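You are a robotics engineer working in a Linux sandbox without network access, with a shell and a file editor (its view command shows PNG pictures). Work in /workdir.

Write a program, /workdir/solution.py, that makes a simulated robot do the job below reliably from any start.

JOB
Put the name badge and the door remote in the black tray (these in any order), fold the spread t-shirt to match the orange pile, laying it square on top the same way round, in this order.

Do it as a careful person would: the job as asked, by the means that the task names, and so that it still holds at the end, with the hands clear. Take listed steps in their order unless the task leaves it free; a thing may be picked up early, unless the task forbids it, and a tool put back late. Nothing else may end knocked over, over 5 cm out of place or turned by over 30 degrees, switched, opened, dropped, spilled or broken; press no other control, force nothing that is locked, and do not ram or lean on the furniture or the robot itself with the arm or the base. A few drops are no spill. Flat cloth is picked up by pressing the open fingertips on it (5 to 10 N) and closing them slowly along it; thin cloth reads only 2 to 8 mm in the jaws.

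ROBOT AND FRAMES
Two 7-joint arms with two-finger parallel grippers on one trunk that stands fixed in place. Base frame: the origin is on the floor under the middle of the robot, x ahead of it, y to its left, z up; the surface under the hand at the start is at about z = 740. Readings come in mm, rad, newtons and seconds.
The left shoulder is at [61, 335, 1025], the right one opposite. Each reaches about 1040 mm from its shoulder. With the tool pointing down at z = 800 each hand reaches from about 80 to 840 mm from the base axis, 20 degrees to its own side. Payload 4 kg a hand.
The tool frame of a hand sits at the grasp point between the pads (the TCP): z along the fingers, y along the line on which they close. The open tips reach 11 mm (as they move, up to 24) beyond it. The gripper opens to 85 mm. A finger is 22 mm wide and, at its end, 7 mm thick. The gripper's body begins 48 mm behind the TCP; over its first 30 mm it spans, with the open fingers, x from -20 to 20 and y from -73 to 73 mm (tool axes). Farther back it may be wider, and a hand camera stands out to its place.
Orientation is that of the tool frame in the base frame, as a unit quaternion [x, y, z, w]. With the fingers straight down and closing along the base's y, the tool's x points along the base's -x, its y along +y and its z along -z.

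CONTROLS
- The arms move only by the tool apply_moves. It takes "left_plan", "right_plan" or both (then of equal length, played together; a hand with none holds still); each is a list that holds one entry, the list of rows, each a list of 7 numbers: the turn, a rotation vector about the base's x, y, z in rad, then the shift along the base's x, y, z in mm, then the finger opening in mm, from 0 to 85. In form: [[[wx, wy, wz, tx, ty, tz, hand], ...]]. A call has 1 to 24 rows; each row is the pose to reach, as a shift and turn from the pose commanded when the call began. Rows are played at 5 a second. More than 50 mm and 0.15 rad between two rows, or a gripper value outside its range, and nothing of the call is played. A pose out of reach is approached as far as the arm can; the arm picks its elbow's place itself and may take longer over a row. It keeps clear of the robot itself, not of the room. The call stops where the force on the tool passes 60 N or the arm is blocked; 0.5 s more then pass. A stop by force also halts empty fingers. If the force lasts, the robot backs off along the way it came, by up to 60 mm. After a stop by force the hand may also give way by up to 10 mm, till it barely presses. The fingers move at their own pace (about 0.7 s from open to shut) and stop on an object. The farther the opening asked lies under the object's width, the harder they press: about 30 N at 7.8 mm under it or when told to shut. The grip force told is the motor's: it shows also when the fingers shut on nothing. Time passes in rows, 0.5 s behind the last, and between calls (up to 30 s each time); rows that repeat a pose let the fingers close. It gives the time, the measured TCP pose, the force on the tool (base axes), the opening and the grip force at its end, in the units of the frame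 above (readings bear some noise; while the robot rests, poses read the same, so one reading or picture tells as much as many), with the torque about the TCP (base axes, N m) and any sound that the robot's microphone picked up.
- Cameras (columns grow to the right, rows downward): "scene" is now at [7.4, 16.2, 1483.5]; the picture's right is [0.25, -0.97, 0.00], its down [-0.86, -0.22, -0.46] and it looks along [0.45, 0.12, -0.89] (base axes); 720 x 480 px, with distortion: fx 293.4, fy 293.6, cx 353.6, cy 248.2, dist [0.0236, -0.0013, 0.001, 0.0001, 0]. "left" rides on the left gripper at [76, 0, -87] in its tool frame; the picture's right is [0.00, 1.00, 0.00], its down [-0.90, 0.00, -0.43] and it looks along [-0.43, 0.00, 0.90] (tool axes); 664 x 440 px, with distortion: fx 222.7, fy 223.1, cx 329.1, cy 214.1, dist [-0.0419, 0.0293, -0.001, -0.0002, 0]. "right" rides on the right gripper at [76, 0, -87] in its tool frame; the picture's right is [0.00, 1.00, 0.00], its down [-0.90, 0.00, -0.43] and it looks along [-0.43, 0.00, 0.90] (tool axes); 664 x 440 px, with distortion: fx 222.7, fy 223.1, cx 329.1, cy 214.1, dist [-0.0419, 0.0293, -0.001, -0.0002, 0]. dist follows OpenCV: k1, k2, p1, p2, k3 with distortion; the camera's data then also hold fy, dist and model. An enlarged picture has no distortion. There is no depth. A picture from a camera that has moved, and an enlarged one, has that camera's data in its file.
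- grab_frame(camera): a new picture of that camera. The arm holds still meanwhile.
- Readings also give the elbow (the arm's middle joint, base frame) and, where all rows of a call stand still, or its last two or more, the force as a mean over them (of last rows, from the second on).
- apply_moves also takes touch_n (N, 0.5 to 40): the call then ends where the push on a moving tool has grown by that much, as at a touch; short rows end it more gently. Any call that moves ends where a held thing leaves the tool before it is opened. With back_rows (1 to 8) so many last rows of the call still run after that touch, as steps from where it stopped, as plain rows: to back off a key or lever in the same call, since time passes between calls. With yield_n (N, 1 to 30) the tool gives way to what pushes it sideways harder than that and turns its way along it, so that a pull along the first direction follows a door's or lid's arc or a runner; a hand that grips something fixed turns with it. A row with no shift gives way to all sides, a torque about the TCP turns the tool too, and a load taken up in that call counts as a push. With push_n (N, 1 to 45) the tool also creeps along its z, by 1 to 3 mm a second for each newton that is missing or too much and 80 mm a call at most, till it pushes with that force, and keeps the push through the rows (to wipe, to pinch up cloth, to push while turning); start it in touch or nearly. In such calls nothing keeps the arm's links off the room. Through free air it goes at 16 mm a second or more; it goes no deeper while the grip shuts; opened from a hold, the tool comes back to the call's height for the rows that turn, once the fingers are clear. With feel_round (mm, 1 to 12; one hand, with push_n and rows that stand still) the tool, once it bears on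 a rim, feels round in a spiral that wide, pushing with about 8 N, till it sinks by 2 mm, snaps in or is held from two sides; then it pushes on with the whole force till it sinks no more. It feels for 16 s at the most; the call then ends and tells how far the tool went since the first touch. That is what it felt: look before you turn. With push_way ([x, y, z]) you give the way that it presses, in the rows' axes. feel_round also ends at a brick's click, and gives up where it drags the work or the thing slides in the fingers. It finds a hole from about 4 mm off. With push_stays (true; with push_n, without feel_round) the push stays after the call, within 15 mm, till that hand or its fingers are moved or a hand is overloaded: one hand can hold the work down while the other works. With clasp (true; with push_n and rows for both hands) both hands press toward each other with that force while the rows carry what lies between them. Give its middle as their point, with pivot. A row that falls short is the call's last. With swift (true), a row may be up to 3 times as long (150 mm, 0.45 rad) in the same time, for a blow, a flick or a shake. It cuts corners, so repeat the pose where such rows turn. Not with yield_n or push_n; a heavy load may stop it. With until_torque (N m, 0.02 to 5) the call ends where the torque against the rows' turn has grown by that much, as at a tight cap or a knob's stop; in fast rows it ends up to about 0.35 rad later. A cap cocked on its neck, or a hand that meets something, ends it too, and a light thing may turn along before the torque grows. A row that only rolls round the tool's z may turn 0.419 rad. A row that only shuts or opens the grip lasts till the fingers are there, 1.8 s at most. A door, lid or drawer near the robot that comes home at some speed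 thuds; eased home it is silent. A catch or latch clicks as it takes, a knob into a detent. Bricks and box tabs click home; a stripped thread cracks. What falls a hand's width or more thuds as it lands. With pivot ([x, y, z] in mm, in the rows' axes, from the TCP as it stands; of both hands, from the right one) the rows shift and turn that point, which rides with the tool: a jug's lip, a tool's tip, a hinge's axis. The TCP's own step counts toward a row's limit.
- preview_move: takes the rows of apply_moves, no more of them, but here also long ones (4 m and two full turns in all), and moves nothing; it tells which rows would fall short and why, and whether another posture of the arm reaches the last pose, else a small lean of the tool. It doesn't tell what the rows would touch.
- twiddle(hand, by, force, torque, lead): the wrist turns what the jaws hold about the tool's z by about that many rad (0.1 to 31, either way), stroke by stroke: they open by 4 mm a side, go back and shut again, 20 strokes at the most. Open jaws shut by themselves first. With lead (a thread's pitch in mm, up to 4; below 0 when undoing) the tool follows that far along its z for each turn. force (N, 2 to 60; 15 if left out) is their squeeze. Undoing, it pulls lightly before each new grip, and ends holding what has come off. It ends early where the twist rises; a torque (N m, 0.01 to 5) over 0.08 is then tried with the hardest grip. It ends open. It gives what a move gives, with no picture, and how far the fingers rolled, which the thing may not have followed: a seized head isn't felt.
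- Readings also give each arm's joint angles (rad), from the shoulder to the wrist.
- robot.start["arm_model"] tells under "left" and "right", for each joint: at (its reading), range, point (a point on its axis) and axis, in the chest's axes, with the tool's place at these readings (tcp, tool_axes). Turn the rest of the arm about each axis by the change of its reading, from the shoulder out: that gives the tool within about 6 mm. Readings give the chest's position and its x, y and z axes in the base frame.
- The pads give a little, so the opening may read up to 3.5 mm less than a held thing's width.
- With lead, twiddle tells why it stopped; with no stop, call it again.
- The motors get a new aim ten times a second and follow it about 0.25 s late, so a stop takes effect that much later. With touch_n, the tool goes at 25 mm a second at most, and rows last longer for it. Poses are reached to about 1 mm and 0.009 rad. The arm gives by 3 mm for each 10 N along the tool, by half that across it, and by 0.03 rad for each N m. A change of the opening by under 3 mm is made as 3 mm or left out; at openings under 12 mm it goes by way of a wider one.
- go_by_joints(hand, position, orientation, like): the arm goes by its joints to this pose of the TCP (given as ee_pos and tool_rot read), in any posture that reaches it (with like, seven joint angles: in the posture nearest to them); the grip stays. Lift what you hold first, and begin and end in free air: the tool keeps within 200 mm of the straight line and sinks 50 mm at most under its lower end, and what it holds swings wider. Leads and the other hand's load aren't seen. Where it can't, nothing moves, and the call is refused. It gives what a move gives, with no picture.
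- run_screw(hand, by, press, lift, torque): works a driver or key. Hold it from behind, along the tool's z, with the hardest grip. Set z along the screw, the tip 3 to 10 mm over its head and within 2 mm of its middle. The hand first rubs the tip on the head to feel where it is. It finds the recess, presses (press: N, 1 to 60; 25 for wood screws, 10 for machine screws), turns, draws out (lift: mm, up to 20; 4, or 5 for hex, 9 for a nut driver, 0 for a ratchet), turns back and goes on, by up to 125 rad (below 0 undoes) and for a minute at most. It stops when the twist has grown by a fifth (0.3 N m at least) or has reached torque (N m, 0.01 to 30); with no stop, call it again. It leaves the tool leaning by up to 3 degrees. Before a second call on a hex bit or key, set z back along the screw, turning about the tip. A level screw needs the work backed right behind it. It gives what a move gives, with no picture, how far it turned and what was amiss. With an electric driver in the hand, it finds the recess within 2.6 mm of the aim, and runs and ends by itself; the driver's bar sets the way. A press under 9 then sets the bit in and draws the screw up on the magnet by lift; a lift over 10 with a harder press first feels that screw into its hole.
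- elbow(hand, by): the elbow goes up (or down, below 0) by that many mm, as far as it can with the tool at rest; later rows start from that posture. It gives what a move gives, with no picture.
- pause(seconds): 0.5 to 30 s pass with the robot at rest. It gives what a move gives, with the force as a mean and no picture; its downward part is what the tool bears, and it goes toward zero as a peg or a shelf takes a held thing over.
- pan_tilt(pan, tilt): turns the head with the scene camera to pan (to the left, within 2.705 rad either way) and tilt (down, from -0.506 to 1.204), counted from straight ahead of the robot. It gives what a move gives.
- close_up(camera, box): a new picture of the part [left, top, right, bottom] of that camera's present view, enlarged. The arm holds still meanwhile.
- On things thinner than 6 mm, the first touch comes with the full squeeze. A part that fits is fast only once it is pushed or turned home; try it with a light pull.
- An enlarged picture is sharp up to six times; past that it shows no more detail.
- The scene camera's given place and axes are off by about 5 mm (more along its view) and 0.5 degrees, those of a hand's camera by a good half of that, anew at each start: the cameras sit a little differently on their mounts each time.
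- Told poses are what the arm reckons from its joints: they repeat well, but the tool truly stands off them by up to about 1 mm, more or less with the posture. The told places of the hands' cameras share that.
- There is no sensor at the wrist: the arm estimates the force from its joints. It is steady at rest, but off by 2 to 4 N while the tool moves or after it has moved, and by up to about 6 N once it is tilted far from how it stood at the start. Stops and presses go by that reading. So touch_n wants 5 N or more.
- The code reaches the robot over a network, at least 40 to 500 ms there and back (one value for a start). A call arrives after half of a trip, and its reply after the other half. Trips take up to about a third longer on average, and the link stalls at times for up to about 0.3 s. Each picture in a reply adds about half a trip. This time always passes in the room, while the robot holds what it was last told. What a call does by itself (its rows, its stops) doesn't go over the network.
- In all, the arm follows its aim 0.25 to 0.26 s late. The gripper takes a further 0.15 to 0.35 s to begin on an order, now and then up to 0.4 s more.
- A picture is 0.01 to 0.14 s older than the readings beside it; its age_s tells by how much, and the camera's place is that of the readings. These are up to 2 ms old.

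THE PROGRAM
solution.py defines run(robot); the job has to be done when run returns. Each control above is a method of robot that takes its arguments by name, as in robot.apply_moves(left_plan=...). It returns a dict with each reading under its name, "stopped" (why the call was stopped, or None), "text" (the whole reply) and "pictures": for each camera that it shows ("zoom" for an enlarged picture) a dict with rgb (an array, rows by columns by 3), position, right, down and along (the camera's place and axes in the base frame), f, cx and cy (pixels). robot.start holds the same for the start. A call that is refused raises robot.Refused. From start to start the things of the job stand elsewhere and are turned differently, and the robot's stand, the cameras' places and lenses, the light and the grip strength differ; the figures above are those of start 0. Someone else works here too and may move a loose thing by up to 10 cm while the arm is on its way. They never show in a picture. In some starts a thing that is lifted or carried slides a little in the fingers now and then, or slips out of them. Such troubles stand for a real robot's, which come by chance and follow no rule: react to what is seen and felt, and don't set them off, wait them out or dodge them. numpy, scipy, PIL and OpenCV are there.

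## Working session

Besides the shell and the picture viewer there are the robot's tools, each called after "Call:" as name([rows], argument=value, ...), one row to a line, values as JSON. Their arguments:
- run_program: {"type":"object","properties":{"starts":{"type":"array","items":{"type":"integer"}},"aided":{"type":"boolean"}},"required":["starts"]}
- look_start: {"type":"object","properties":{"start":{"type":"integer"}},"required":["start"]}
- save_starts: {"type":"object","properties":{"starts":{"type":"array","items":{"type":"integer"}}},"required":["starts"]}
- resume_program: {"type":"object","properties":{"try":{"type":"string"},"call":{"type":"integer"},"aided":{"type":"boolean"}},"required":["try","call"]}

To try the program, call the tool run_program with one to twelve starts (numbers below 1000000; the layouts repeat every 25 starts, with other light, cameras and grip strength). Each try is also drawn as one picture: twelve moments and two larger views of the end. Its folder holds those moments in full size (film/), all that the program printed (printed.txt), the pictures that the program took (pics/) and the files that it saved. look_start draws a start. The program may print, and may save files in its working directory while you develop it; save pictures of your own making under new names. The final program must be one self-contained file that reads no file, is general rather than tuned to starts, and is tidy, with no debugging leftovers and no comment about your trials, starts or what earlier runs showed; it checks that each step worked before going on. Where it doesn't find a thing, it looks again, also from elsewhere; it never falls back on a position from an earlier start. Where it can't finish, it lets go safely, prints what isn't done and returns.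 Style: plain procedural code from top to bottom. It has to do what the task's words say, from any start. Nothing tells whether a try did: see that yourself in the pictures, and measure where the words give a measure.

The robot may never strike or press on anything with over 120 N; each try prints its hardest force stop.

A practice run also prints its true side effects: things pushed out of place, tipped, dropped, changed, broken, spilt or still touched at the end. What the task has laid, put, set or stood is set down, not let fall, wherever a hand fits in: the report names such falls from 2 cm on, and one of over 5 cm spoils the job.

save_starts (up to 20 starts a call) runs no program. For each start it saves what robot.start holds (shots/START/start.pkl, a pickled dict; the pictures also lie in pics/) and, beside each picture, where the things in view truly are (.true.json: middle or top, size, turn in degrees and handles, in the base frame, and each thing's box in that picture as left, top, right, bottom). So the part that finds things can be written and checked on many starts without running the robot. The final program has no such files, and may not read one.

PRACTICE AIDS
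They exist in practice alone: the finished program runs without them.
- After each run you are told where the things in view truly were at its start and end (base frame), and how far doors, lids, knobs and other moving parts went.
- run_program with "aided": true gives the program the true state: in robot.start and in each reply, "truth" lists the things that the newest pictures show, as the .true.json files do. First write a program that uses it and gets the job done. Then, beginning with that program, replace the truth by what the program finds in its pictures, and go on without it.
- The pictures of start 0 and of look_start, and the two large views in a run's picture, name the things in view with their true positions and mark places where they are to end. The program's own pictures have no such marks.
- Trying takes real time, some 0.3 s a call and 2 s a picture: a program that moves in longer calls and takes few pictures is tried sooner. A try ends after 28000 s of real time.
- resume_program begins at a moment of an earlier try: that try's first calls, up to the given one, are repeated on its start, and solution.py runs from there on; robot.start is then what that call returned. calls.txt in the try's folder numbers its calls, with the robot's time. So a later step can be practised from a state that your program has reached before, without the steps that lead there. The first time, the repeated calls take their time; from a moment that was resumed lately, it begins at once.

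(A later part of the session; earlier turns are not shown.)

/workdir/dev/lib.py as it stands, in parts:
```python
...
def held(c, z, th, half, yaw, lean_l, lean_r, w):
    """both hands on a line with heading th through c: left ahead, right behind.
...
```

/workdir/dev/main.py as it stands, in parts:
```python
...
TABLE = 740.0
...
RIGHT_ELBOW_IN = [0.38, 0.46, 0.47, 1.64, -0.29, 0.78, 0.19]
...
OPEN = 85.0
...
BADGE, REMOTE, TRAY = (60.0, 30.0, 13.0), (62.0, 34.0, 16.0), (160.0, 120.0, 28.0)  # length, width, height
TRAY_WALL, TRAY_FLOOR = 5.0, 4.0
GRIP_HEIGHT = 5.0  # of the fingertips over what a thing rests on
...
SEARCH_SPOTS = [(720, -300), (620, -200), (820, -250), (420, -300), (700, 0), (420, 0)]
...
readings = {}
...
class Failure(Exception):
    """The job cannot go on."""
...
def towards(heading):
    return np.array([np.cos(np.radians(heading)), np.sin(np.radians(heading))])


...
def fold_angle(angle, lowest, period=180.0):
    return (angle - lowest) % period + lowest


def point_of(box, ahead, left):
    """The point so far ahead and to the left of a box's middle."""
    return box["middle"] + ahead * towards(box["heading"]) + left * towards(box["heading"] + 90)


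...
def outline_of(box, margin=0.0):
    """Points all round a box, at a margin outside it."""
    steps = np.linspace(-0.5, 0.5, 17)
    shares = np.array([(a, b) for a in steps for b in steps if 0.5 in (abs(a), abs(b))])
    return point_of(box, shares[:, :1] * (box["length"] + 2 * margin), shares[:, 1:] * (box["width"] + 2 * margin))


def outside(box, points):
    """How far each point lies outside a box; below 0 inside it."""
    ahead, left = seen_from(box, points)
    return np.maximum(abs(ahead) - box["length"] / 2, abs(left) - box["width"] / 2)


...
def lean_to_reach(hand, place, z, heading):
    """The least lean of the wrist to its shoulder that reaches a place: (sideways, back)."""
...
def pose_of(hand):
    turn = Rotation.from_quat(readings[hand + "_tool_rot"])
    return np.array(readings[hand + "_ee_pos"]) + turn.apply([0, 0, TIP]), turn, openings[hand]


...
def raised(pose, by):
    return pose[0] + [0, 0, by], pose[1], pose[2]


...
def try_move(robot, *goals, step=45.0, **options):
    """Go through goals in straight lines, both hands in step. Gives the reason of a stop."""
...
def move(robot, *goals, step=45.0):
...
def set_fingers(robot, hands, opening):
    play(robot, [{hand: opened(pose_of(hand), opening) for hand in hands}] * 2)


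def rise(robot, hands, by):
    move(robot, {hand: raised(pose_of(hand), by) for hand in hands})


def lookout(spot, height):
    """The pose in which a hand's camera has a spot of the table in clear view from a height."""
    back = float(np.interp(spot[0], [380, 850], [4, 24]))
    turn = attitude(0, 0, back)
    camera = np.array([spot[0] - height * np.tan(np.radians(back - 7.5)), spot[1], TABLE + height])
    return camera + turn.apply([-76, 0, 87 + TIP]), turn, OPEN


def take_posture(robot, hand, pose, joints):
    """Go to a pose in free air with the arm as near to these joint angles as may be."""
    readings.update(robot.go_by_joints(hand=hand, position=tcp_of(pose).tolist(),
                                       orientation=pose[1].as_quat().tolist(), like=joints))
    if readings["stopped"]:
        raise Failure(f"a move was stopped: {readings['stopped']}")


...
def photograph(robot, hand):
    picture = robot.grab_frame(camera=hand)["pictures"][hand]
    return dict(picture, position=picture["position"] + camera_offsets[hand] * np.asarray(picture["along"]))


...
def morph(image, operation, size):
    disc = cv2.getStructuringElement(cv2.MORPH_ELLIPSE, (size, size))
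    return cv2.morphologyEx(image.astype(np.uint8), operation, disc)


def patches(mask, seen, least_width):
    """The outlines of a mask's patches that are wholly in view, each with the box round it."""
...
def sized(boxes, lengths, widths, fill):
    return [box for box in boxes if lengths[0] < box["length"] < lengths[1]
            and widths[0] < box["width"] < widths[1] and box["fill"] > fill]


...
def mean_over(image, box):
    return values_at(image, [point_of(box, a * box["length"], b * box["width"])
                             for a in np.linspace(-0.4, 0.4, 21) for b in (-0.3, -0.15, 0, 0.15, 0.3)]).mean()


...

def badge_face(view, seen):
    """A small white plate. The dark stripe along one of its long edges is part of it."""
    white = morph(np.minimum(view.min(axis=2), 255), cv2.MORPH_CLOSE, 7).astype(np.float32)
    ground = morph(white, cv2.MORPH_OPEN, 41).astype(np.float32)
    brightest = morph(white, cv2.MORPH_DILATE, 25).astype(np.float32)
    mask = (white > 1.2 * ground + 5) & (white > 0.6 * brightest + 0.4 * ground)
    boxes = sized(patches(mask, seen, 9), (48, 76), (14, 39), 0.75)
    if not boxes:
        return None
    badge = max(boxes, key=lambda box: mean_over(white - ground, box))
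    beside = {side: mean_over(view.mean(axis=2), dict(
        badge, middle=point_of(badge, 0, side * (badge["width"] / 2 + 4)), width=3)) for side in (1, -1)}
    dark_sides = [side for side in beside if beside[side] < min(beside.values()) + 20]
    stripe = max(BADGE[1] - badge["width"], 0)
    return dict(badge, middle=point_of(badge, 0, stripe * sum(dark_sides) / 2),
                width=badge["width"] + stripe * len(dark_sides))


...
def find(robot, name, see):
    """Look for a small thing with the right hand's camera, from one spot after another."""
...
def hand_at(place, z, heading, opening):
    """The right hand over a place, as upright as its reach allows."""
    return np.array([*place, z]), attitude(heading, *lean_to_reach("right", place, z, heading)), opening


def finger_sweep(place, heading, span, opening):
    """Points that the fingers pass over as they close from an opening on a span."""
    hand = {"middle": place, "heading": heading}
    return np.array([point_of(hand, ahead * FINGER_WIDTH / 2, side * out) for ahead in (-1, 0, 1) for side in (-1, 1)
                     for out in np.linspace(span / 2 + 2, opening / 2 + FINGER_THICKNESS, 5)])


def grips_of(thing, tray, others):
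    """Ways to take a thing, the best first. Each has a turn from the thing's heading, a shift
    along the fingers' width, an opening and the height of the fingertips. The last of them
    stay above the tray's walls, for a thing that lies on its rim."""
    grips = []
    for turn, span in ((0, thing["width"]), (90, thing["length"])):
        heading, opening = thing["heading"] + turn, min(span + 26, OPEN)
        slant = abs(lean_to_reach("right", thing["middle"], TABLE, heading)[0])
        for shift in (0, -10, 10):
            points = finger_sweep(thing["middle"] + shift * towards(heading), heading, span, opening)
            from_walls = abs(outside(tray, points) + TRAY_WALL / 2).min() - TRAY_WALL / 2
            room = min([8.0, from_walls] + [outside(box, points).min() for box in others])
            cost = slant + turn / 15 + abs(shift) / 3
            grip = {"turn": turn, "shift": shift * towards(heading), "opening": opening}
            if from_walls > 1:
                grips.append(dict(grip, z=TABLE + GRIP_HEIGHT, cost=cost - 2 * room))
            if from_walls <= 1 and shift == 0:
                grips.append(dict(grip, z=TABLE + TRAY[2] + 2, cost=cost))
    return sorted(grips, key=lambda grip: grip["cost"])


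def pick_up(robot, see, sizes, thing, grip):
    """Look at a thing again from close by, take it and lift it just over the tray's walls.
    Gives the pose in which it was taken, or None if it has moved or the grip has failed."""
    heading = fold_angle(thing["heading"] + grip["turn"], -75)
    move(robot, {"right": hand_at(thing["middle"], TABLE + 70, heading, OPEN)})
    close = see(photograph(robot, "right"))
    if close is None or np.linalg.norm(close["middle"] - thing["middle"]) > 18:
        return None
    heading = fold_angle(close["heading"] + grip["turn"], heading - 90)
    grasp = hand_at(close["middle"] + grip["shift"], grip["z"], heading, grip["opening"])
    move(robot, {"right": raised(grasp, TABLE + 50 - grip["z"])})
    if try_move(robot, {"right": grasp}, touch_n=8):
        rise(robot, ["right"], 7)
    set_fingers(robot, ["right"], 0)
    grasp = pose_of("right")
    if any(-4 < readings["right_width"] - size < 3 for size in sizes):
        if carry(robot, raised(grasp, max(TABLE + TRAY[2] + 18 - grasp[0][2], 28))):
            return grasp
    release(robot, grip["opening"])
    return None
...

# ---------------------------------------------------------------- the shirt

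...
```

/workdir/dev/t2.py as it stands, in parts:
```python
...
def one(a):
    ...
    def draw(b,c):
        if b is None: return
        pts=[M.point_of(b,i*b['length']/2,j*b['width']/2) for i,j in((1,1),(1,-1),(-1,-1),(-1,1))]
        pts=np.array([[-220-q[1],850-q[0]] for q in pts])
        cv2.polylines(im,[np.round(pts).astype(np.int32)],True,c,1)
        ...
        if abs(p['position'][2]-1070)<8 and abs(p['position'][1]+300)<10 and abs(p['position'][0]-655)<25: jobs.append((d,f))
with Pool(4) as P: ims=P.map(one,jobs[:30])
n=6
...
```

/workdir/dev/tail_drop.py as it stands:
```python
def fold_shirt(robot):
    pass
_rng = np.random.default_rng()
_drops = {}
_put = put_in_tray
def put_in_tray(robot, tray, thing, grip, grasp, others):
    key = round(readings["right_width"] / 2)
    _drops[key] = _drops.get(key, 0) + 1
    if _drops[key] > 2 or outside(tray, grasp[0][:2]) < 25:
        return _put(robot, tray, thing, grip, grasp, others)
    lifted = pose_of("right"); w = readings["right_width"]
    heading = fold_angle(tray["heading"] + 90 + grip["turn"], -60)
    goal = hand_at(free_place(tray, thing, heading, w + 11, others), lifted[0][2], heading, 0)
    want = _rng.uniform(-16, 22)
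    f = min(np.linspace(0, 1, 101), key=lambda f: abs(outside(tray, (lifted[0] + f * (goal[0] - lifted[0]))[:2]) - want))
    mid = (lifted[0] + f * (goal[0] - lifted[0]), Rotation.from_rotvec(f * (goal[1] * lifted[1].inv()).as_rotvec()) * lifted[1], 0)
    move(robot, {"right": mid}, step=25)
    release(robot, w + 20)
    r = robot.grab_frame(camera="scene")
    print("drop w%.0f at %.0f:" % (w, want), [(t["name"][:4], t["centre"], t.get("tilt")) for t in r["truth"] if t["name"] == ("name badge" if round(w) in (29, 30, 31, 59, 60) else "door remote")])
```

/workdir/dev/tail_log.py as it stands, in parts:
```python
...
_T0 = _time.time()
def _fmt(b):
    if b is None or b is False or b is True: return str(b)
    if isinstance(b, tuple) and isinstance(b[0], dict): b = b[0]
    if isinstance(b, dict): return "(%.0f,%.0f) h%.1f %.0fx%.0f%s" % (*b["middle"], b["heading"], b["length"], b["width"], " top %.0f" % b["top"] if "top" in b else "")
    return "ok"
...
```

```bash
cd /workdir && python3 - <<'E'
s=open('dev/main.py').read()
old=s[s.index('def badge_face(view, seen):'):s.index('    if not boxes:\n        return None\n    badge = max')]
new='''def badge_face(view, seen):
    """A small white plate with lettering. The dark stripe along one long edge is part of it."""
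    lettered = np.minimum(view.min(axis=2), 255)
    white = morph(lettered, cv2.MORPH_CLOSE, 7).astype(np.float32)
    ground = morph(white, cv2.MORPH_OPEN, 41).astype(np.float32)
    brightest = morph(white, cv2.MORPH_DILATE, 25).astype(np.float32)
    mask = (white > 1.2 * ground + 5) & (white > 0.6 * brightest + 0.4 * ground)
    boxes = [box for box in sized(patches(mask, seen, 9), (48, 76), (14, 39), 0.75)
             if mean_over(lettered, box) < 0.982 * mean_over(white, box)]
'''
s=s.replace(old,new)

old=s[s.index('def grips_of(thing, tray, others):'):s.index('# ---------------------------------------------------------------- the shirt')]
new='''def grips_of(thing, tray, others):
    """Ways to take a thing, the best first. Each has a turn from the thing's heading, a shift
    along the fingers' width, an opening and the height of the fingertips. Where a wall of the
    tray is in the fingers' way they stay above it, which serves for a thing on the rim."""
    grips = []
    for (turn, span), slack, shift in product(((0, thing["width"]), (90, thing["length"])), (26, 14), (0, -10, 10)):
        heading, opening = thing["heading"] + turn, min(span + slack, OPEN)
        points = finger_sweep(thing["middle"] + shift * towards(heading), heading, span, opening)
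        from_walls = abs(outside(tray, points) + TRAY_WALL / 2).min() - TRAY_WALL / 2
        room = min([8.0, from_walls] + [outside(box, points).min() for box in others])
        slant = abs(lean_to_reach("right", thing["middle"], TABLE, heading)[0])
        cost = slant / 2 + turn / 15 + abs(shift) / 3 - slack / 4
        grip = {"turn": turn, "shift": shift * towards(heading), "opening": opening}
        if from_walls > 1:
            grips.append(dict(grip, z=TABLE + GRIP_HEIGHT, cost=cost - 3 * room))
        elif shift == 0 and slack == 26:
            on_rim = outside(tray, thing["middle"]) < 5
            grips.append(dict(grip, z=TABLE + TRAY[2] + 2, cost=cost + (-12 if on_rim else 12)))
    return sorted(grips, key=lambda grip: grip["cost"])


def pick_up(robot, see, sizes, thing, grip):
    """Look at a thing again from close by, take it and lift it just over the tray's walls.
    Gives the pose in which it was taken, or None if it has moved or the grip has failed."""
    heading = fold_angle(thing["heading"] + grip["turn"], -75)
    move(robot, {"right": hand_at(thing["middle"] - 35 * towards(heading), TABLE + 80, heading, OPEN)})
    close = see(photograph(robot, "right"))
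    if close is None or np.linalg.norm(close["middle"] - thing["middle"]) > 18:
        return None
    heading = fold_angle(close["heading"] + grip["turn"], heading - 90)
    grasp = hand_at(close["middle"] + grip["shift"], grip["z"], heading, grip["opening"])
    move(robot, {"right": raised(grasp, TABLE + 55 - grip["z"])})
    if try_move(robot, {"right": grasp}, touch_n=8):
        rise(robot, ["right"], 7)
    set_fingers(robot, ["right"], 0)
    grasp = pose_of("right")
    if any(-4 < readings["right_width"] - size < 3 for size in sizes):
        if carry(robot, raised(grasp, max(TABLE + TRAY[2] + 18 - grasp[0][2], 32))):
            return grasp
    release(robot, grip["opening"])
    return None


def carry(robot, goal):
    """Move what the right hand holds. Tells whether it is still in the fingers at the goal."""
    return not try_move(robot, {"right": goal}, step=25) and readings["right_width"] > 8


def release(robot, opening):
    """Open the right hand and take it up, clear of what it held."""
    set_fingers(robot, ["right"], opening)
    rise(robot, ["right"], TABLE + 110 - pose_of("right")[0][2])


def free_place(tray, thing, heading, opening, others):
    """A place in the tray with room for a thing and the fingers. The far half is filled first,
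    so that nothing has to be carried over what lies there."""
    def merit(place):
        points = np.vstack([outline_of(dict(thing, middle=place, heading=tray["heading"] + 90)),
                            finger_sweep(place, heading, opening, opening)])
        room = min([10.0, -outside(tray, points).max() - TRAY_WALL] + [outside(box, points).min() for box in others])
        return room - 0.02 * np.linalg.norm(place - tray["middle"] - [0, -24])

    return max((point_of(tray, ahead, left) for ahead in range(-45, 46, 3) for left in range(-15, 16, 5)), key=merit)


def set_down(robot, pose):
    """Lower what the right hand holds till it rests. Gives the height of the fingertips then."""
    try_move(robot, {"right": raised(pose, -4)}, touch_n=8)
    return pose_of("right")[0][2]


def put_in_tray(robot, tray, thing, grip, grasp, others):
    """Set the held thing down across the tray. If something is in the way, take it back."""
    lifted = pose_of("right")
    opening = min(readings["right_width"] + 11, OPEN)
    heading = fold_angle(tray["heading"] + 90 + grip["turn"], -60)
    rest = hand_at(free_place(tray, thing, heading, opening, others), TABLE + TRAY_FLOOR + GRIP_HEIGHT, heading, 0)
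    above = raised(rest, lifted[0][2] - rest[0][2])
    if carry(robot, above) and set_down(robot, rest) > max(rest[0][2] + 19, grasp[0][2] + 8):
        if carry(robot, above) and carry(robot, lifted):
            set_down(robot, grasp)
    release(robot, opening)


def lies_in(tray, thing, tolerance):
    return outside(tray, outline_of(thing)).max() < tolerance


def fill_tray(robot):
    """Look, and take what is not in the tray there, till both things have been seen in it.
    This also makes good a thing that was moved or that slipped out of the fingers."""
    kinds = {"name badge": (see_badge, BADGE), "door remote": (see_remote, REMOTE)}
    tried_at = {name: [] for name in kinds}
    things = {}
    while True:
        take_posture(robot, "right", lookout(SEARCH_SPOTS[0], 330), RIGHT_ELBOW_IN)
        tray, picture = find(robot, "tray", see_tray)
        in_view = {name: see(picture) for name, (see, _) in kinds.items()}
        things.update({name: thing for name, thing in in_view.items() if thing})
        left_out = [name for name in kinds
                    if name not in things or not lies_in(tray, things[name], 1 if len(tried_at[name]) < 5 else 7)]
        if not left_out:
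            return
        name = min(left_out, key=lambda name: (in_view[name] is None, len(tried_at[name])))
        if len(tried_at[name]) == 12:
            raise Failure(f"the {name} could not be put in the tray")
        see, sizes = kinds[name]
        thing = things[name] = in_view[name] or find(robot, name, see)[0]
        others = [things[other] for other in things if other != name]
        grips = grips_of(thing, tray, others)
        misses = sum(np.linalg.norm(place - thing["middle"]) < 8 for place in tried_at[name])
        grip = grips[misses % len(grips)]
        tried_at[name].append(thing["middle"])
        grasp = None if lies_in(tray, thing, 1) else pick_up(robot, see, sizes, thing, grip)
        if grasp:
            put_in_tray(robot, tray, thing, grip, grasp, others)


'''
s=s.replace(old,new)
open('dev/main.py','w').write(s)
E
python3 dev/t2.py 016_start23 016_start29 016_start26
sed -i 's/if _drops\[key\] > 2 or/if _drops[key] > 1 or/; s/key = round(readings\["right_width"\] \/ 2)/key = round(readings["right_width"]) in (29, 30, 31, 59, 60)/' dev/tail_drop.py
sed -i 's/^def _fmt(b):/def _fmt(b):\n    if isinstance(b, float): return "%.0f" % b/' dev/tail_log.py
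cat dev/main.py dev/tail_log.py dev/tail_drop.py > solution.py; grep -n "_drops" dev/tail_drop.py
```

```text
4:_drops = {}
8:    _drops[key] = _drops.get(key, 0) + 1
9:    if _drops[key] > 1 or outside(tray, grasp[0][:2]) < 25:
```

View /workdir/dev/v.png

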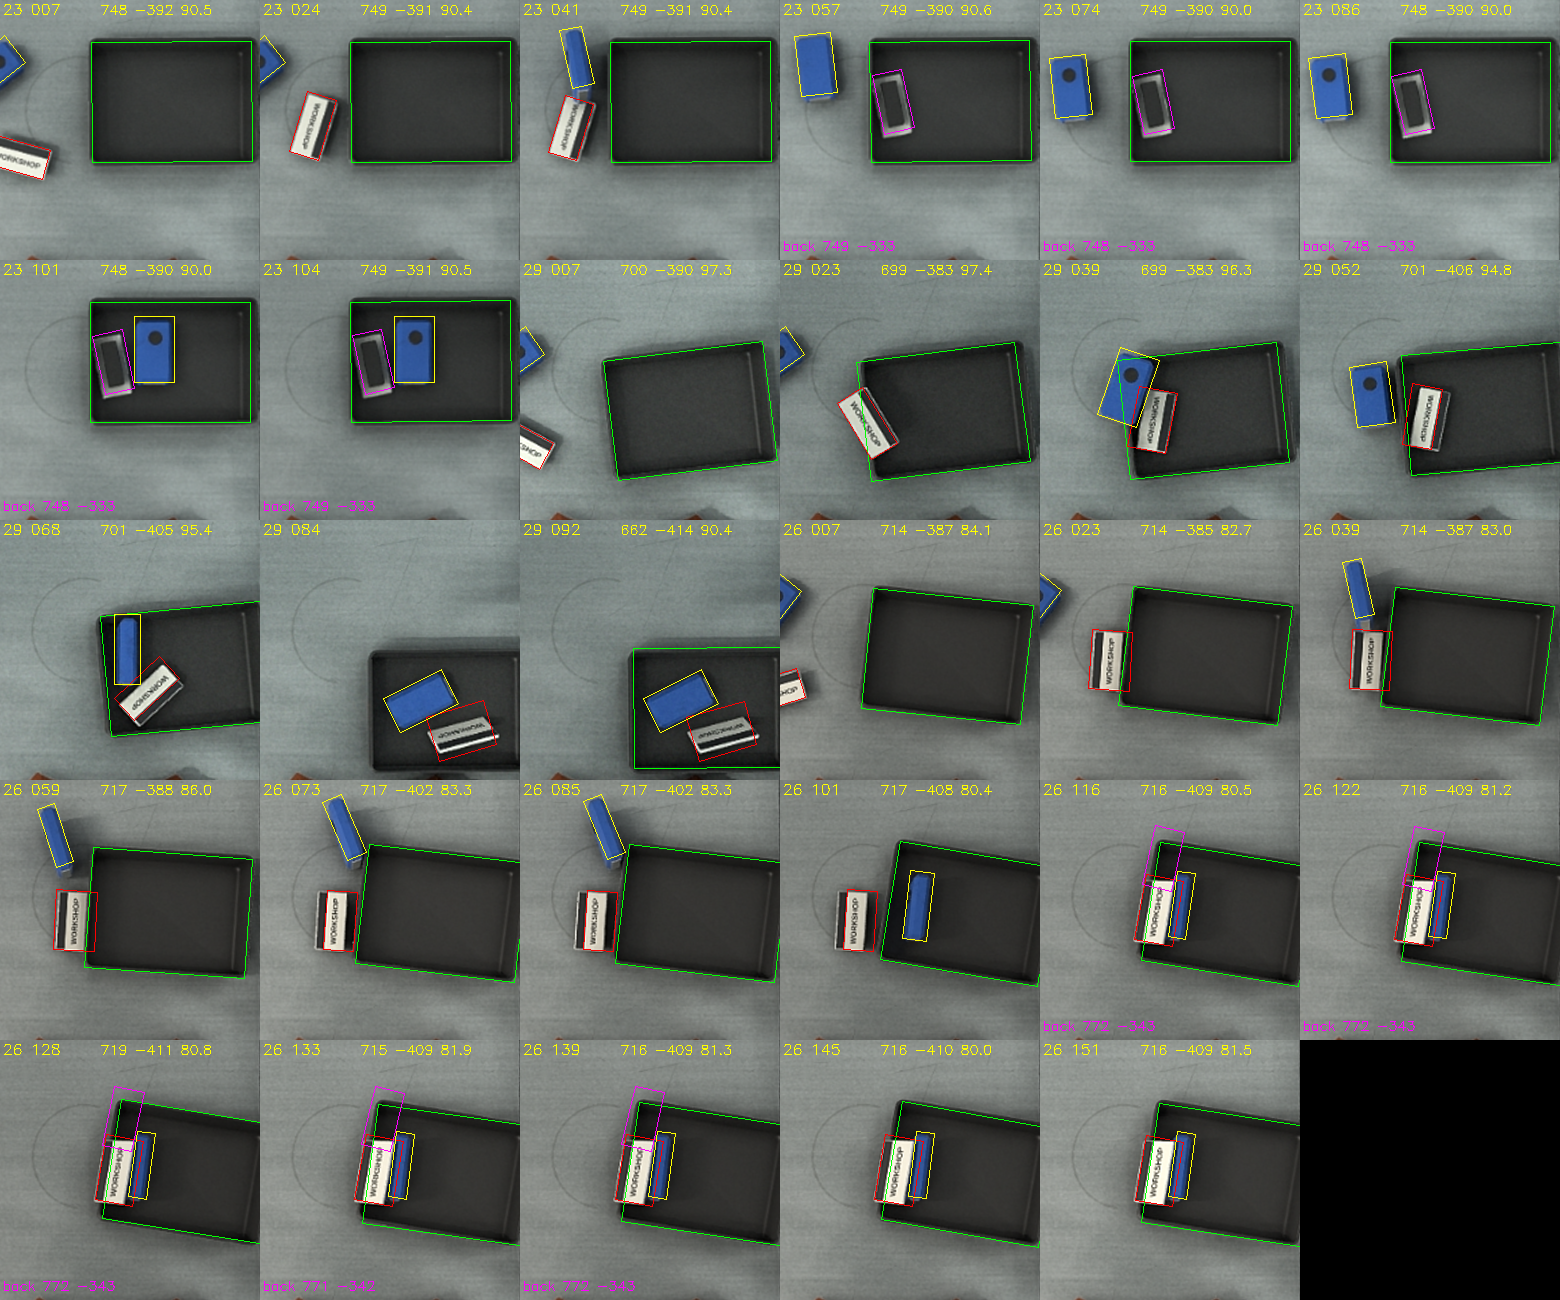

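Call:
run_program(starts=[16,23,26,29,30,31,32,33,34,35,36,37], aided=true)

```text
start 16: the program ran to its end; ended at 97 s after 53 calls; force stops 0; side effects: name badge was let fall 2 cm into its place; door remote was let fall 3 cm into its place; picture: runs/017_start16/film.png
truly, at the start (base frame, mm): name badge middle [646.0, -245.0, 746.0], turned -113.0 degrees; black tray top [682.0, -380.0, 744.0], turned -90.0 degrees; door remote middle [773.0, -203.0, 748.0], turned -84.0 degrees; orange t-shirt middle [592.0, 205.0, 742.0], its own corners (two of the hem, then the upper outer ends) [[353.0, -169.0, 742.0], [850.0, -156.0, 742.0], [949.0, 397.0, 741.0], [225.0, 378.0, 741.0]], the middle of its top edge [583.0, 518.0, 742.0], 100% lying open; folded orange t-shirt middle [406.0, -329.0, 769.0], turned -89.0 degrees; folded orange t-shirt middle [411.0, -323.0, 750.0], turned -91.0 degrees; black tray middle [682.0, -380.0, 754.0], turned -90.0 degrees
truly, at the end (base frame, mm): name badge middle [665.0, -383.0, 750.0], turned 148.0 degrees; black tray top [682.0, -380.0, 744.0], turned -90.0 degrees; door remote middle [710.0, -345.0, 752.0], turned -93.0 degrees; orange t-shirt middle [592.0, 205.0, 742.0], its own corners (two of the hem, then the upper outer ends) [[353.0, -169.0, 742.0], [850.0, -156.0, 742.0], [949.0, 397.0, 741.0], [225.0, 378.0, 741.0]], the middle of its top edge [583.0, 518.0, 742.0], 100% lying open; black tray middle [682.0, -380.0, 754.0], turned -90.0 degrees; folded orange t-shirt middle [406.0, -329.0, 769.0], turned -89.0 degrees; folded orange t-shirt middle [411.0, -323.0, 750.0], turned -91.0 degrees
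drop w30 at -10: [('name', [672.0, -367.0, 750.0], 180)]
drop w34 at -3: [('door', [704.0, -331.0, 765.0], 23)]
STOP stopped in row 5 (right hand): the held thing left the tool; the commanded pose is now the measured one
The badge and the remote are in the tray, and the shirt is folded on the pile.

start 23: the program ran to its end; ended at 128 s after 57 calls; force stops 0; side effects: none; picture: runs/017_start23/film.png
truly, at the start (base frame, mm): name badge middle [691.0, -242.0, 746.0], turned -105.0 degrees; black tray top [744.0, -391.0, 744.0], turned -90.0 degrees; door remote middle [777.0, -214.0, 748.0], turned -52.0 degrees; orange t-shirt middle [592.0, 205.0, 742.0], its own corners (two of the hem, then the upper outer ends) [[353.0, -169.0, 742.0], [850.0, -156.0, 742.0], [949.0, 397.0, 741.0], [225.0, 378.0, 741.0]], the middle of its top edge [583.0, 518.0, 742.0], 100% lying open; folded orange t-shirt middle [406.0, -329.0, 769.0], turned -89.0 degrees; folded orange t-shirt middle [411.0, -323.0, 750.0], turned -91.0 degrees; black tray middle [744.0, -391.0, 754.0], turned -90.0 degrees
truly, at the end (base frame, mm): name badge middle [751.0, -419.0, 750.0], turned -179.0 degrees; black tray top [744.0, -391.0, 744.0], turned -89.0 degrees; door remote middle [746.0, -356.0, 752.0], turned 0.0 degrees; orange t-shirt middle [592.0, 205.0, 742.0], its own corners (two of the hem, then the upper outer ends) [[353.0, -169.0, 742.0], [850.0, -156.0, 742.0], [949.0, 397.0, 741.0], [225.0, 378.0, 741.0]], the middle of its top edge [583.0, 518.0, 742.0], 100% lying open; black tray middle [744.0, -391.0, 754.0], turned -89.0 degrees; folded orange t-shirt middle [406.0, -329.0, 769.0], turned -89.0 degrees; folded orange t-shirt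 middle [411.0, -323.0, 750.0], turned -91.0 degrees
drop w30 at 9: [('name', [697.0, -282.0, 746.0], 0)]
drop w34 at 5: [('door', [792.0, -260.0, 748.0], 180)]
The badge and the remote are in the tray, and the shirt is folded on the pile.

start 26: the program ran to its end; ended at 81 s after 44 calls; force stops 0; side effects: none; picture: runs/017_start26/film.png
truly, at the start (base frame, mm): name badge middle [681.0, -210.0, 746.0], turned -73.0 degrees; black tray top [716.0, -382.0, 744.0], turned -97.0 degrees; door remote middle [769.0, -205.0, 748.0], turned -37.0 degrees; orange t-shirt middle [592.0, 205.0, 742.0], its own corners (two of the hem, then the upper outer ends) [[353.0, -168.0, 742.0], [850.0, -155.0, 742.0], [949.0, 397.0, 741.0], [225.0, 378.0, 741.0]], the middle of its top edge [583.0, 519.0, 742.0], 100% lying open; folded orange t-shirt middle [406.0, -329.0, 769.0], turned -89.0 degrees; folded orange t-shirt middle [411.0, -322.0, 750.0], turned -91.0 degrees; black tray middle [716.0, -382.0, 754.0], turned -97.0 degrees
truly, at the end (base frame, mm): name badge middle [696.0, -330.0, 750.0], turned -4.0 degrees; black tray top [716.0, -382.0, 744.0], turned -97.0 degrees; door remote middle [717.0, -411.0, 752.0], turned -6.0 degrees; orange t-shirt middle [592.0, 205.0, 742.0], its own corners (two of the hem, then the upper outer ends) [[353.0, -168.0, 742.0], [850.0, -155.0, 742.0], [949.0, 397.0, 741.0], [225.0, 378.0, 741.0]], the middle of its top edge [583.0, 519.0, 742.0], 100% lying open; black tray middle [716.0, -382.0, 754.0], turned -97.0 degrees; folded orange t-shirt middle [406.0, -329.0, 769.0], turned -89.0 degrees; folded orange t-shirt middle [411.0, -322.0, 750.0], turned -91.0 degrees
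drop w30 at -14: [('name', [696.0, -330.0, 750.0], 0)]
drop w34 at 7: [('door', [765.0, -249.0, 748.0], 180)]
The badge and the remote are in the tray, and the shirt is folded on the pile.

start 29: the program ran to its end; ended at 79 s after 44 calls; force stops 0; side effects: none; picture: runs/017_start29/film.png
truly, at the start (base frame, mm): name badge middle [665.0, -218.0, 746.0], turned -118.0 degrees; black tray top [697.0, -383.0, 744.0], turned -83.0 degrees; door remote middle [749.0, -205.0, 748.0], turned -55.0 degrees; orange t-shirt middle [592.0, 205.0, 742.0], its own corners (two of the hem, then the upper outer ends) [[353.0, -168.0, 742.0], [850.0, -155.0, 742.0], [949.0, 397.0, 741.0], [225.0, 378.0, 741.0]], the middle of its top edge [583.0, 519.0, 742.0], 100% lying open; folded orange t-shirt middle [406.0, -329.0, 769.0], turned -89.0 degrees; folded orange t-shirt middle [411.0, -322.0, 750.0], turned -91.0 degrees; black tray middle [697.0, -383.0, 754.0], turned -83.0 degrees
truly, at the end (base frame, mm): name badge middle [698.0, -347.0, 750.0], turned -169.0 degrees; black tray top [697.0, -383.0, 744.0], turned -83.0 degrees; door remote middle [702.0, -408.0, 752.0], turned 7.0 degrees; orange t-shirt middle [592.0, 205.0, 742.0], its own corners (two of the hem, then the upper outer ends) [[353.0, -168.0, 742.0], [850.0, -155.0, 742.0], [949.0, 397.0, 741.0], [225.0, 378.0, 741.0]], the middle of its top edge [583.0, 519.0, 742.0], 100% lying open; black tray middle [697.0, -383.0, 754.0], turned -83.0 degrees; folded orange t-shirt middle [406.0, -329.0, 769.0], turned -89.0 degrees; folded orange t-shirt middle [411.0, -322.0, 750.0], turned -91.0 degrees
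drop w30 at 0: [('name', [698.0, -347.0, 750.0], 0)]
drop w34 at -3: [('door', [720.0, -308.0, 776.0], 0)]
The badge and the remote are in the tray, and the shirt is folded on the pile.

start 30: the program ran to its end; ended at 103 s after 57 calls; force stops 0; side effects: none; picture: runs/017_start30/film.png
truly, at the start (base frame, mm): name badge middle [640.0, -216.0, 746.0], turned -73.0 degrees; black tray top [724.0, -368.0, 744.0], turned -89.0 degrees; door remote middle [749.0, -220.0, 748.0], turned -42.0 degrees; orange t-shirt middle [592.0, 205.0, 742.0], its own corners (two of the hem, then the upper outer ends) [[353.0, -169.0, 742.0], [850.0, -156.0, 742.0], [949.0, 397.0, 741.0], [225.0, 378.0, 741.0]], the middle of its top edge [583.0, 518.0, 742.0], 100% lying open; folded orange t-shirt middle [406.0, -329.0, 769.0], turned -89.0 degrees; folded orange t-shirt middle [411.0, -323.0, 750.0], turned -91.0 degrees; black tray middle [724.0, -368.0, 754.0], turned -89.0 degrees
truly, at the end (base frame, mm): name badge middle [727.0, -403.0, 750.0], turned 2.0 degrees; black tray top [724.0, -368.0, 744.0], turned -89.0 degrees; door remote middle [719.0, -346.0, 752.0], turned 2.0 degrees; orange t-shirt middle [592.0, 205.0, 742.0], its own corners (two of the hem, then the upper outer ends) [[353.0, -169.0, 742.0], [850.0, -156.0, 742.0], [949.0, 397.0, 741.0], [225.0, 378.0, 741.0]], the middle of its top edge [583.0, 518.0, 742.0], 100% lying open; black tray middle [724.0, -368.0, 754.0], turned -89.0 degrees; folded orange t-shirt middle [406.0, -329.0, 769.0], turned -89.0 degrees; folded orange t-shirt middle [411.0, -323.0, 750.0], turned -91.0 degrees
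drop w30 at 10: [('name', [681.0, -267.0, 746.0], 0)]
drop w34 at 13: [('door', [758.0, -234.0, 748.0], 180)]
The badge and the remote are in the tray, and the shirt is folded on the pile.

start 31: the program ran to its end; ended at 156 s after 84 calls; force stops 0; side effects: none; picture: runs/017_start31/film.png
truly, at the start (base frame, mm): name badge middle [658.0, -201.0, 746.0], turned -114.0 degrees; black tray top [688.0, -376.0, 744.0], turned -85.0 degrees; door remote middle [732.0, -220.0, 748.0], turned -69.0 degrees; orange t-shirt middle [592.0, 205.0, 742.0], its own corners (two of the hem, then the upper outer ends) [[353.0, -169.0, 742.0], [850.0, -156.0, 742.0], [949.0, 397.0, 741.0], [225.0, 378.0, 741.0]], the middle of its top edge [583.0, 518.0, 742.0], 100% lying open; folded orange t-shirt middle [406.0, -329.0, 769.0], turned -89.0 degrees; folded orange t-shirt middle [411.0, -323.0, 750.0], turned -91.0 degrees; black tray middle [688.0, -376.0, 754.0], turned -85.0 degrees
truly, at the end (base frame, mm): name badge middle [685.0, -329.0, 750.0], turned 164.0 degrees; black tray top [688.0, -376.0, 744.0], turned -85.0 degrees; door remote middle [691.0, -401.0, 752.0], turned 5.0 degrees; orange t-shirt middle [592.0, 205.0, 742.0], its own corners (two of the hem, then the upper outer ends) [[353.0, -169.0, 742.0], [850.0, -156.0, 742.0], [949.0, 397.0, 741.0], [225.0, 378.0, 741.0]], the middle of its top edge [583.0, 518.0, 742.0], 100% lying open; black tray middle [688.0, -376.0, 754.0], turned -85.0 degrees; folded orange t-shirt middle [406.0, -329.0, 769.0], turned -89.0 degrees; folded orange t-shirt middle [411.0, -323.0, 750.0], turned -91.0 degrees
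drop w30 at -8: [('name', [685.0, -329.0, 750.0], 0)]
drop w34 at 3: [('door', [723.0, -264.0, 748.0], 0)]
The badge and the remote are in the tray, and the shirt is folded on the pile.

start 32: the program ran to its end; ended at 103 s after 57 calls; force stops 0; side effects: none; picture: runs/017_start32/film.png
truly, at the start (base frame, mm): name badge middle [660.0, -239.0, 746.0], turned -118.0 degrees; black tray top [709.0, -385.0, 744.0], turned -82.0 degrees; door remote middle [763.0, -234.0, 748.0], turned -61.0 degrees; orange t-shirt middle [592.0, 205.0, 742.0], its own corners (two of the hem, then the upper outer ends) [[353.0, -169.0, 742.0], [850.0, -156.0, 742.0], [949.0, 397.0, 741.0], [225.0, 378.0, 741.0]], the middle of its top edge [583.0, 518.0, 742.0], 100% lying open; folded orange t-shirt middle [406.0, -329.0, 769.0], turned -89.0 degrees; folded orange t-shirt middle [411.0, -323.0, 750.0], turned -91.0 degrees; black tray middle [709.0, -385.0, 754.0], turned -82.0 degrees
truly, at the end (base frame, mm): name badge middle [715.0, -409.0, 750.0], turned -172.0 degrees; black tray top [709.0, -385.0, 744.0], turned -82.0 degrees; door remote middle [712.0, -348.0, 752.0], turned 7.0 degrees; orange t-shirt middle [592.0, 205.0, 742.0], its own corners (two of the hem, then the upper outer ends) [[353.0, -169.0, 742.0], [850.0, -156.0, 742.0], [949.0, 397.0, 741.0], [225.0, 378.0, 741.0]], the middle of its top edge [583.0, 518.0, 742.0], 100% lying open; black tray middle [709.0, -385.0, 754.0], turned -82.0 degrees; folded orange t-shirt middle [406.0, -329.0, 769.0], turned -89.0 degrees; folded orange t-shirt middle [411.0, -323.0, 750.0], turned -91.0 degrees
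drop w30 at 16: [('name', [660.0, -279.0, 746.0], 0)]
drop w34 at -13: [('door', [739.0, -314.0, 776.0], 0)]
The badge and the remote are in the tray, and the shirt is folded on the pile.

start 33: the program ran to its end; ended at 107 s after 57 calls; force stops 0; side effects: none; picture: runs/017_start33/film.png
truly, at the start (base frame, mm): name badge middle [642.0, -217.0, 746.0], turned -110.0 degrees; black tray top [684.0, -379.0, 744.0], turned -94.0 degrees; door remote middle [780.0, -230.0, 748.0], turned -97.0 degrees; orange t-shirt middle [592.0, 205.0, 742.0], its own corners (two of the hem, then the upper outer ends) [[353.0, -169.0, 742.0], [850.0, -156.0, 742.0], [949.0, 397.0, 741.0], [225.0, 378.0, 741.0]], the middle of its top edge [583.0, 518.0, 742.0], 100% lying open; folded orange t-shirt middle [406.0, -329.0, 769.0], turned -89.0 degrees; folded orange t-shirt middle [411.0, -323.0, 750.0], turned -91.0 degrees; black tray middle [684.0, -379.0, 754.0], turned -94.0 degrees
truly, at the end (base frame, mm): name badge middle [692.0, -410.0, 750.0], turned 177.0 degrees; black tray top [681.0, -384.0, 744.0], turned -93.0 degrees; door remote middle [686.0, -345.0, 752.0], turned 179.0 degrees; orange t-shirt middle [592.0, 205.0, 742.0], its own corners (two of the hem, then the upper outer ends) [[353.0, -169.0, 742.0], [850.0, -156.0, 742.0], [949.0, 397.0, 741.0], [225.0, 378.0, 741.0]], the middle of its top edge [583.0, 518.0, 742.0], 100% lying open; black tray middle [681.0, -384.0, 754.0], turned -93.0 degrees; folded orange t-shirt middle [406.0, -329.0, 769.0], turned -89.0 degrees; folded orange t-shirt middle [411.0, -323.0, 750.0], turned -91.0 degrees
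drop w30 at 2: [('name', [663.0, -298.0, 774.0], 0)]
drop w34 at -4: [('door', [739.0, -310.0, 776.0], 0)]
The badge and the remote are in the tray, and the shirt is folded on the pile.

start 34: the program ran to its end; ended at 107 s after 57 calls; force stops 0; side effects: none; picture: runs/017_start34/film.png
truly, at the start (base frame, mm): name badge middle [691.0, -216.0, 746.0], turned -93.0 degrees; black tray top [713.0, -371.0, 744.0], turned -87.0 degrees; door remote middle [779.0, -222.0, 748.0], turned -90.0 degrees; orange t-shirt middle [592.0, 205.0, 742.0], its own corners (two of the hem, then the upper outer ends) [[353.0, -169.0, 742.0], [850.0, -156.0, 742.0], [949.0, 397.0, 741.0], [225.0, 378.0, 741.0]], the middle of its top edge [583.0, 518.0, 742.0], 100% lying open; folded orange t-shirt middle [406.0, -329.0, 769.0], turned -89.0 degrees; folded orange t-shirt middle [411.0, -323.0, 750.0], turned -91.0 degrees; black tray middle [713.0, -371.0, 754.0], turned -87.0 degrees
truly, at the end (base frame, mm): name badge middle [705.0, -395.0, 750.0], turned -176.0 degrees; black tray top [713.0, -371.0, 744.0], turned -86.0 degrees; door remote middle [700.0, -332.0, 752.0], turned -176.0 degrees; orange t-shirt middle [592.0, 205.0, 742.0], its own corners (two of the hem, then the upper outer ends) [[353.0, -169.0, 742.0], [850.0, -156.0, 742.0], [949.0, 397.0, 741.0], [225.0, 378.0, 741.0]], the middle of its top edge [583.0, 518.0, 742.0], 100% lying open; black tray middle [713.0, -371.0, 754.0], turned -86.0 degrees; folded orange t-shirt middle [406.0, -329.0, 769.0], turned -89.0 degrees; folded orange t-shirt middle [411.0, -323.0, 750.0], turned -91.0 degrees
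drop w30 at 10: [('name', [688.0, -263.0, 746.0], 0)]
drop w34 at 17: [('door', [816.0, -254.0, 748.0], 180)]
The badge and the remote are in the tray, and the shirt is folded on the pile.

start 35: the program ran to its end; ended at 191 s after 84 calls; force stops 0; side effects: none; picture: runs/017_start35/film.png
truly, at the start (base frame, mm): name badge middle [664.0, -222.0, 746.0], turned -93.0 degrees; black tray top [746.0, -374.0, 744.0], turned -96.0 degrees; door remote middle [769.0, -231.0, 748.0], turned -57.0 degrees; orange t-shirt middle [592.0, 205.0, 742.0], its own corners (two of the hem, then the upper outer ends) [[353.0, -168.0, 742.0], [850.0, -155.0, 742.0], [949.0, 397.0, 741.0], [225.0, 378.0, 741.0]], the middle of its top edge [583.0, 519.0, 742.0], 100% lying open; folded orange t-shirt middle [406.0, -329.0, 769.0], turned -89.0 degrees; folded orange t-shirt middle [411.0, -322.0, 750.0], turned -91.0 degrees; black tray middle [746.0, -374.0, 754.0], turned -96.0 degrees
truly, at the end (base frame, mm): name badge middle [748.0, -403.0, 750.0], turned -5.0 degrees; black tray top [747.0, -374.0, 744.0], turned -96.0 degrees; door remote middle [738.0, -325.0, 752.0], turned 20.0 degrees; orange t-shirt middle [592.0, 205.0, 742.0], its own corners (two of the hem, then the upper outer ends) [[353.0, -168.0, 742.0], [850.0, -155.0, 742.0], [949.0, 397.0, 741.0], [225.0, 378.0, 741.0]], the middle of its top edge [583.0, 519.0, 742.0], 100% lying open; black tray middle [747.0, -374.0, 754.0], turned -96.0 degrees; folded orange t-shirt middle [406.0, -329.0, 769.0], turned -89.0 degrees; folded orange t-shirt middle [411.0, -322.0, 750.0], turned -91.0 degrees
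drop w30 at 17: [('name', [681.0, -276.0, 746.0], 0)]
drop w34 at -8: [('door', [738.0, -325.0, 752.0], 0)]
The badge and the remote are in the tray, and the shirt is folded on the pile.

start 36: the program ran to its end; ended at 196 s after 105 calls; force stops 0; side effects: none; picture: runs/017_start36/film.png
truly, at the start (base frame, mm): name badge middle [655.0, -208.0, 746.0], turned -128.0 degrees; black tray top [688.0, -388.0, 744.0], turned -87.0 degrees; door remote middle [758.0, -235.0, 748.0], turned -38.0 degrees; orange t-shirt middle [592.0, 205.0, 742.0], its own corners (two of the hem, then the upper outer ends) [[353.0, -169.0, 742.0], [850.0, -156.0, 742.0], [949.0, 397.0, 741.0], [225.0, 378.0, 741.0]], the middle of its top edge [583.0, 518.0, 742.0], 100% lying open; folded orange t-shirt middle [406.0, -329.0, 769.0], turned -89.0 degrees; folded orange t-shirt middle [411.0, -323.0, 750.0], turned -91.0 degrees; black tray middle [688.0, -388.0, 754.0], turned -87.0 degrees
truly, at the end (base frame, mm): name badge middle [716.0, -355.0, 750.0], turned -177.0 degrees; black tray top [710.0, -417.0, 744.0], turned -87.0 degrees; door remote middle [708.0, -438.0, 752.0], turned -3.0 degrees; orange t-shirt middle [592.0, 205.0, 742.0], its own corners (two of the hem, then the upper outer ends) [[353.0, -169.0, 742.0], [850.0, -156.0, 742.0], [949.0, 397.0, 741.0], [225.0, 378.0, 741.0]], the middle of its top edge [583.0, 518.0, 742.0], 100% lying open; folded orange t-shirt middle [406.0, -329.0, 769.0], turned -89.0 degrees; folded orange t-shirt middle [411.0, -323.0, 750.0], turned -91.0 degrees
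drop w30 at -4: [('name', [689.0, -335.0, 750.0], 0)]
drop w34 at -4: [('door', [727.0, -318.0, 776.0], 0)]
Not done: put the badge and the remote in the tray; fold the shirt onto the pile (the name badge is nowhere to be seen).

start 37: the program ran to its end; ended at 332 s after 155 calls; force stops 0; side effects: none; picture: runs/017_start37/film.png
truly, at the start (base frame, mm): name badge middle [686.0, -231.0, 746.0], turned -118.0 degrees; black tray top [703.0, -376.0, 744.0], turned -90.0 degrees; door remote middle [753.0, -218.0, 748.0], turned -95.0 degrees; orange t-shirt middle [592.0, 205.0, 742.0], its own corners (two of the hem, then the upper outer ends) [[353.0, -168.0, 742.0], [850.0, -155.0, 742.0], [949.0, 397.0, 741.0], [225.0, 378.0, 741.0]], the middle of its top edge [583.0, 519.0, 742.0], 100% lying open; folded orange t-shirt middle [406.0, -329.0, 769.0], turned -89.0 degrees; folded orange t-shirt middle [411.0, -322.0, 750.0], turned -91.0 degrees; black tray middle [703.0, -376.0, 754.0], turned -90.0 degrees
truly, at the end (base frame, mm): 
drop w30 at 11: [('name', [666.0, -266.0, 746.0], 180)]
drop w34 at 11: [('door', [746.0, -265.0, 762.0], 29)]
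Not done: put the badge and the remote in the tray; fold the shirt onto the pile (the name badge could not be put in the tray).
```

```bash
cd /workdir && for s in 36 37; do echo == $s; grep -E "see_|pick_up|set_down|carry| w .* g (1[0-9]|2[0-9])|stopped" runs/017_start$s/log.txt | cut -c1-80 | sed -n 16,75p; done; sed -i 's/im=top(p,760,590,850,-480,-220,1.0,False)/im=top(p,760,590,850,-490,-190,1.0,False)/; s/-220-q\[1\]/-190-q[1]/; s/^n=6/n=5/;s/jobs\[:30\]/jobs[:25]/' dev/t2.py; python3 dev/t2.py 017_start36 017_start31 017_start37
```

```text
== 36
52 carry True
52 pick_up ok
       r tip [ 728. -313.  787.] goal [ 728. -313.  786.] w 34.0 g 27.8 F [-0.4,
62 see_tray (690,-392) h92.9 160x120
62 see_badge (731,-348) h153.4 60x30
62 see_remote (730,-321) h157.2 65x39
65 see_badge None
65 pick_up None
70 see_tray (690,-392) h92.0 160x120
70 see_badge (731,-348) h153.4 60x30
70 see_remote (730,-321) h157.4 64x39
74 see_remote (724,-328) h158.2 71x40
       r tip [ 723. -328.  771.] goal [ 723. -328.  770.] w 62.0 g 27.6 F [-0.7,
       r tip [ 723. -328.  802.] goal [ 723. -328.  803.] w 62.0 g 27.5 F [0.5, 
81 carry True
81 pick_up ok
       r tip [ 692. -416.  802.] goal [ 691. -416.  802.] w 62.0 g 28.1 F [0.9, 
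83 carry True
       r tip [ 692. -416.  747.] goal [ 691. -416.  745.] w 62.0 g 28.2 F [0.1, 
86 set_down 747
96 see_tray (687,-392) h93.6 160x120
96 see_badge (689,-327) h170.8 61x30
96 see_remote (690,-406) h2.0 63x37
99 see_badge (688,-327) h171.3 61x30
       r tip [ 688. -327.  770.] goal [ 688. -327.  770.] w 0.0 g 22.9 F [-0.4, 
109 pick_up None
113 see_tray (690,-393) h93.1 160x120
113 see_badge (689,-328) h170.5 60x30
113 see_remote (690,-406) h2.9 63x37
118 see_badge (692,-330) h171.9 61x30
       r tip [ 692. -330.  770.] goal [ 691. -331.  769.] w 0.0 g 22.4 F [0.2, 0
127 pick_up None
132 see_tray (690,-393) h93.1 160x120
132 see_badge (689,-327) h171.0 61x30
132 see_remote (690,-406) h1.7 63x37
135 see_badge (688,-327) h170.8 61x30
       r tip [ 678. -325.  746.] goal [ 678. -325.  745.] w 32.5 g 28.0 F [0.5, 
       r tip [ 677. -325.  784.] goal [ 678. -325.  786.] w 32.5 g 28.4 F [0.0, 
147 carry True
147 pick_up ok
       r tip [ 703. -353.  785.] goal [ 703. -353.  784.] w 32.5 g 27.7 F [-1.7,
148 carry True
       r tip [ 704. -354.  746.] goal [ 703. -353.  745.] w 32.5 g 27.7 F [0.7, 
151 set_down 746
158 see_tray (712,-412) h93.1 160x120
158 see_badge (667,-350) h10.9 60x30
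158 see_remote (707,-438) h177.6 64x37
161 see_badge None
161 pick_up None
164 see_tray (707,-413) h92.7 160x120
164 see_badge (666,-351) h8.7 60x30
164 see_remote (707,-438) h178.0 63x37
169 see_badge None
169 pick_up None
177 see_tray (711,-412) h92.8 160x120
177 see_badge None
177 see_remote (708,-438) h180.0 62x37
179 see_badge None
181 see_badge None
183 see_badge None
== 37
54 carry True
54 pick_up ok
       r tip [ 733. -285.  786.] goal [ 733. -285.  786.] w 33.9 g 20.8 F [0.4, 
63 see_tray (702,-375) h91.5 160x120
63 see_badge (665,-263) h8.6 60x30
63 see_remote (749,-263) h81.9 61x37
68 see_badge (664,-266) h8.4 60x30
       r tip [ 664. -266.  744.] goal [ 664. -266.  744.] w 44.1 g 20.6 F [-0.5,
79 pick_up None
85 see_tray (702,-376) h90.0 160x120
85 see_badge (663,-264) h9.2 60x30
85 see_remote (749,-263) h83.3 61x37
90 see_remote (744,-271) h74.4 69x42
       r tip [ 743. -270.  745.] goal [ 743. -270.  745.] w 33.9 g 20.3 F [0.3, 
       r tip [ 743. -270.  786.] goal [ 743. -270.  786.] w 33.9 g 20.9 F [-0.7,
98 carry True
98 pick_up ok
       r tip [ 703. -400.  786.] goal [ 702. -400.  786.] w 33.9 g 21.1 F [0.1, 
101 carry True
       r tip [ 704. -399.  749.] goal [ 702. -400.  745.] w 33.9 g 20.7 F [-0.2,
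104 set_down 749
111 see_tray (702,-376) h90.0 160x120
111 see_badge (662,-265) h9.2 60x30
111 see_remote (712,-398) h180.0 65x39
116 see_badge (663,-266) h8.6 60x30
       r tip [ 663. -266.  745.] goal [ 663. -266.  745.] w 44.1 g 21.0 F [2.0, 
127 pick_up None
133 see_tray (702,-375) h90.0 160x120
133 see_badge (661,-264) h8.9 60x30
133 see_remote (712,-398) h180.0 66x38
138 see_badge (661,-266) h8.6 60x30
       r tip [ 663. -277.  745.] goal [ 663. -277.  745.] w 44.1 g 20.2 F [2.1, 
149 pick_up None
155 see_tray (702,-375) h90.0 160x120
155 see_badge (660,-266) h8.4 60x30
155 see_remote (712,-398) h180.0 65x38
160 see_badge (660,-267) h8.6 60x30
       r tip [ 659. -257.  745.] goal [ 659. -256.  746.] w 44.1 g 21.0 F [0.1, 
170 pick_up None
176 see_tray (702,-376) h90.0 160x120
176 see_badge (659,-264) h8.4 60x30
176 see_remote (712,-398) h180.0 65x39
181 see_badge (659,-268) h8.7 60x30
       r tip [ 660. -278.  745.] goal [ 660. -278.  745.] w 44.1 g 20.3 F [0.6, 
192 pick_up None
198 see_tray (703,-377) h90.0 160x120
198 see_badge (657,-265) h9.5 60x30
198 see_remote (712,-398) h180.0 65x39
203 see_badge (657,-268) h8.6 60x30
       r tip [ 659. -278.  745.] goal [ 659. -278.  744.] w 44.1 g 20.7 F [1.0, 
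214 pick_up None
220 see_tray (702,-375) h90.0 160x120
220 see_badge (656,-265) h9.2 60x30
220 see_remote (712,-398) h180.0 65x39
225 see_badge (655,-267) h8.6 60x30
       r tip [ 654. -258.  745.] goal [ 654. -257.  745.] w 44.1 g 20.9 F [-0.4,
236 pick_up None
242 see_tray (702,-375) h90.0 160x120
242 see_badge (654,-265) h8.9 60x30
242 see_remote (712,-398) h180.0 65x39
```

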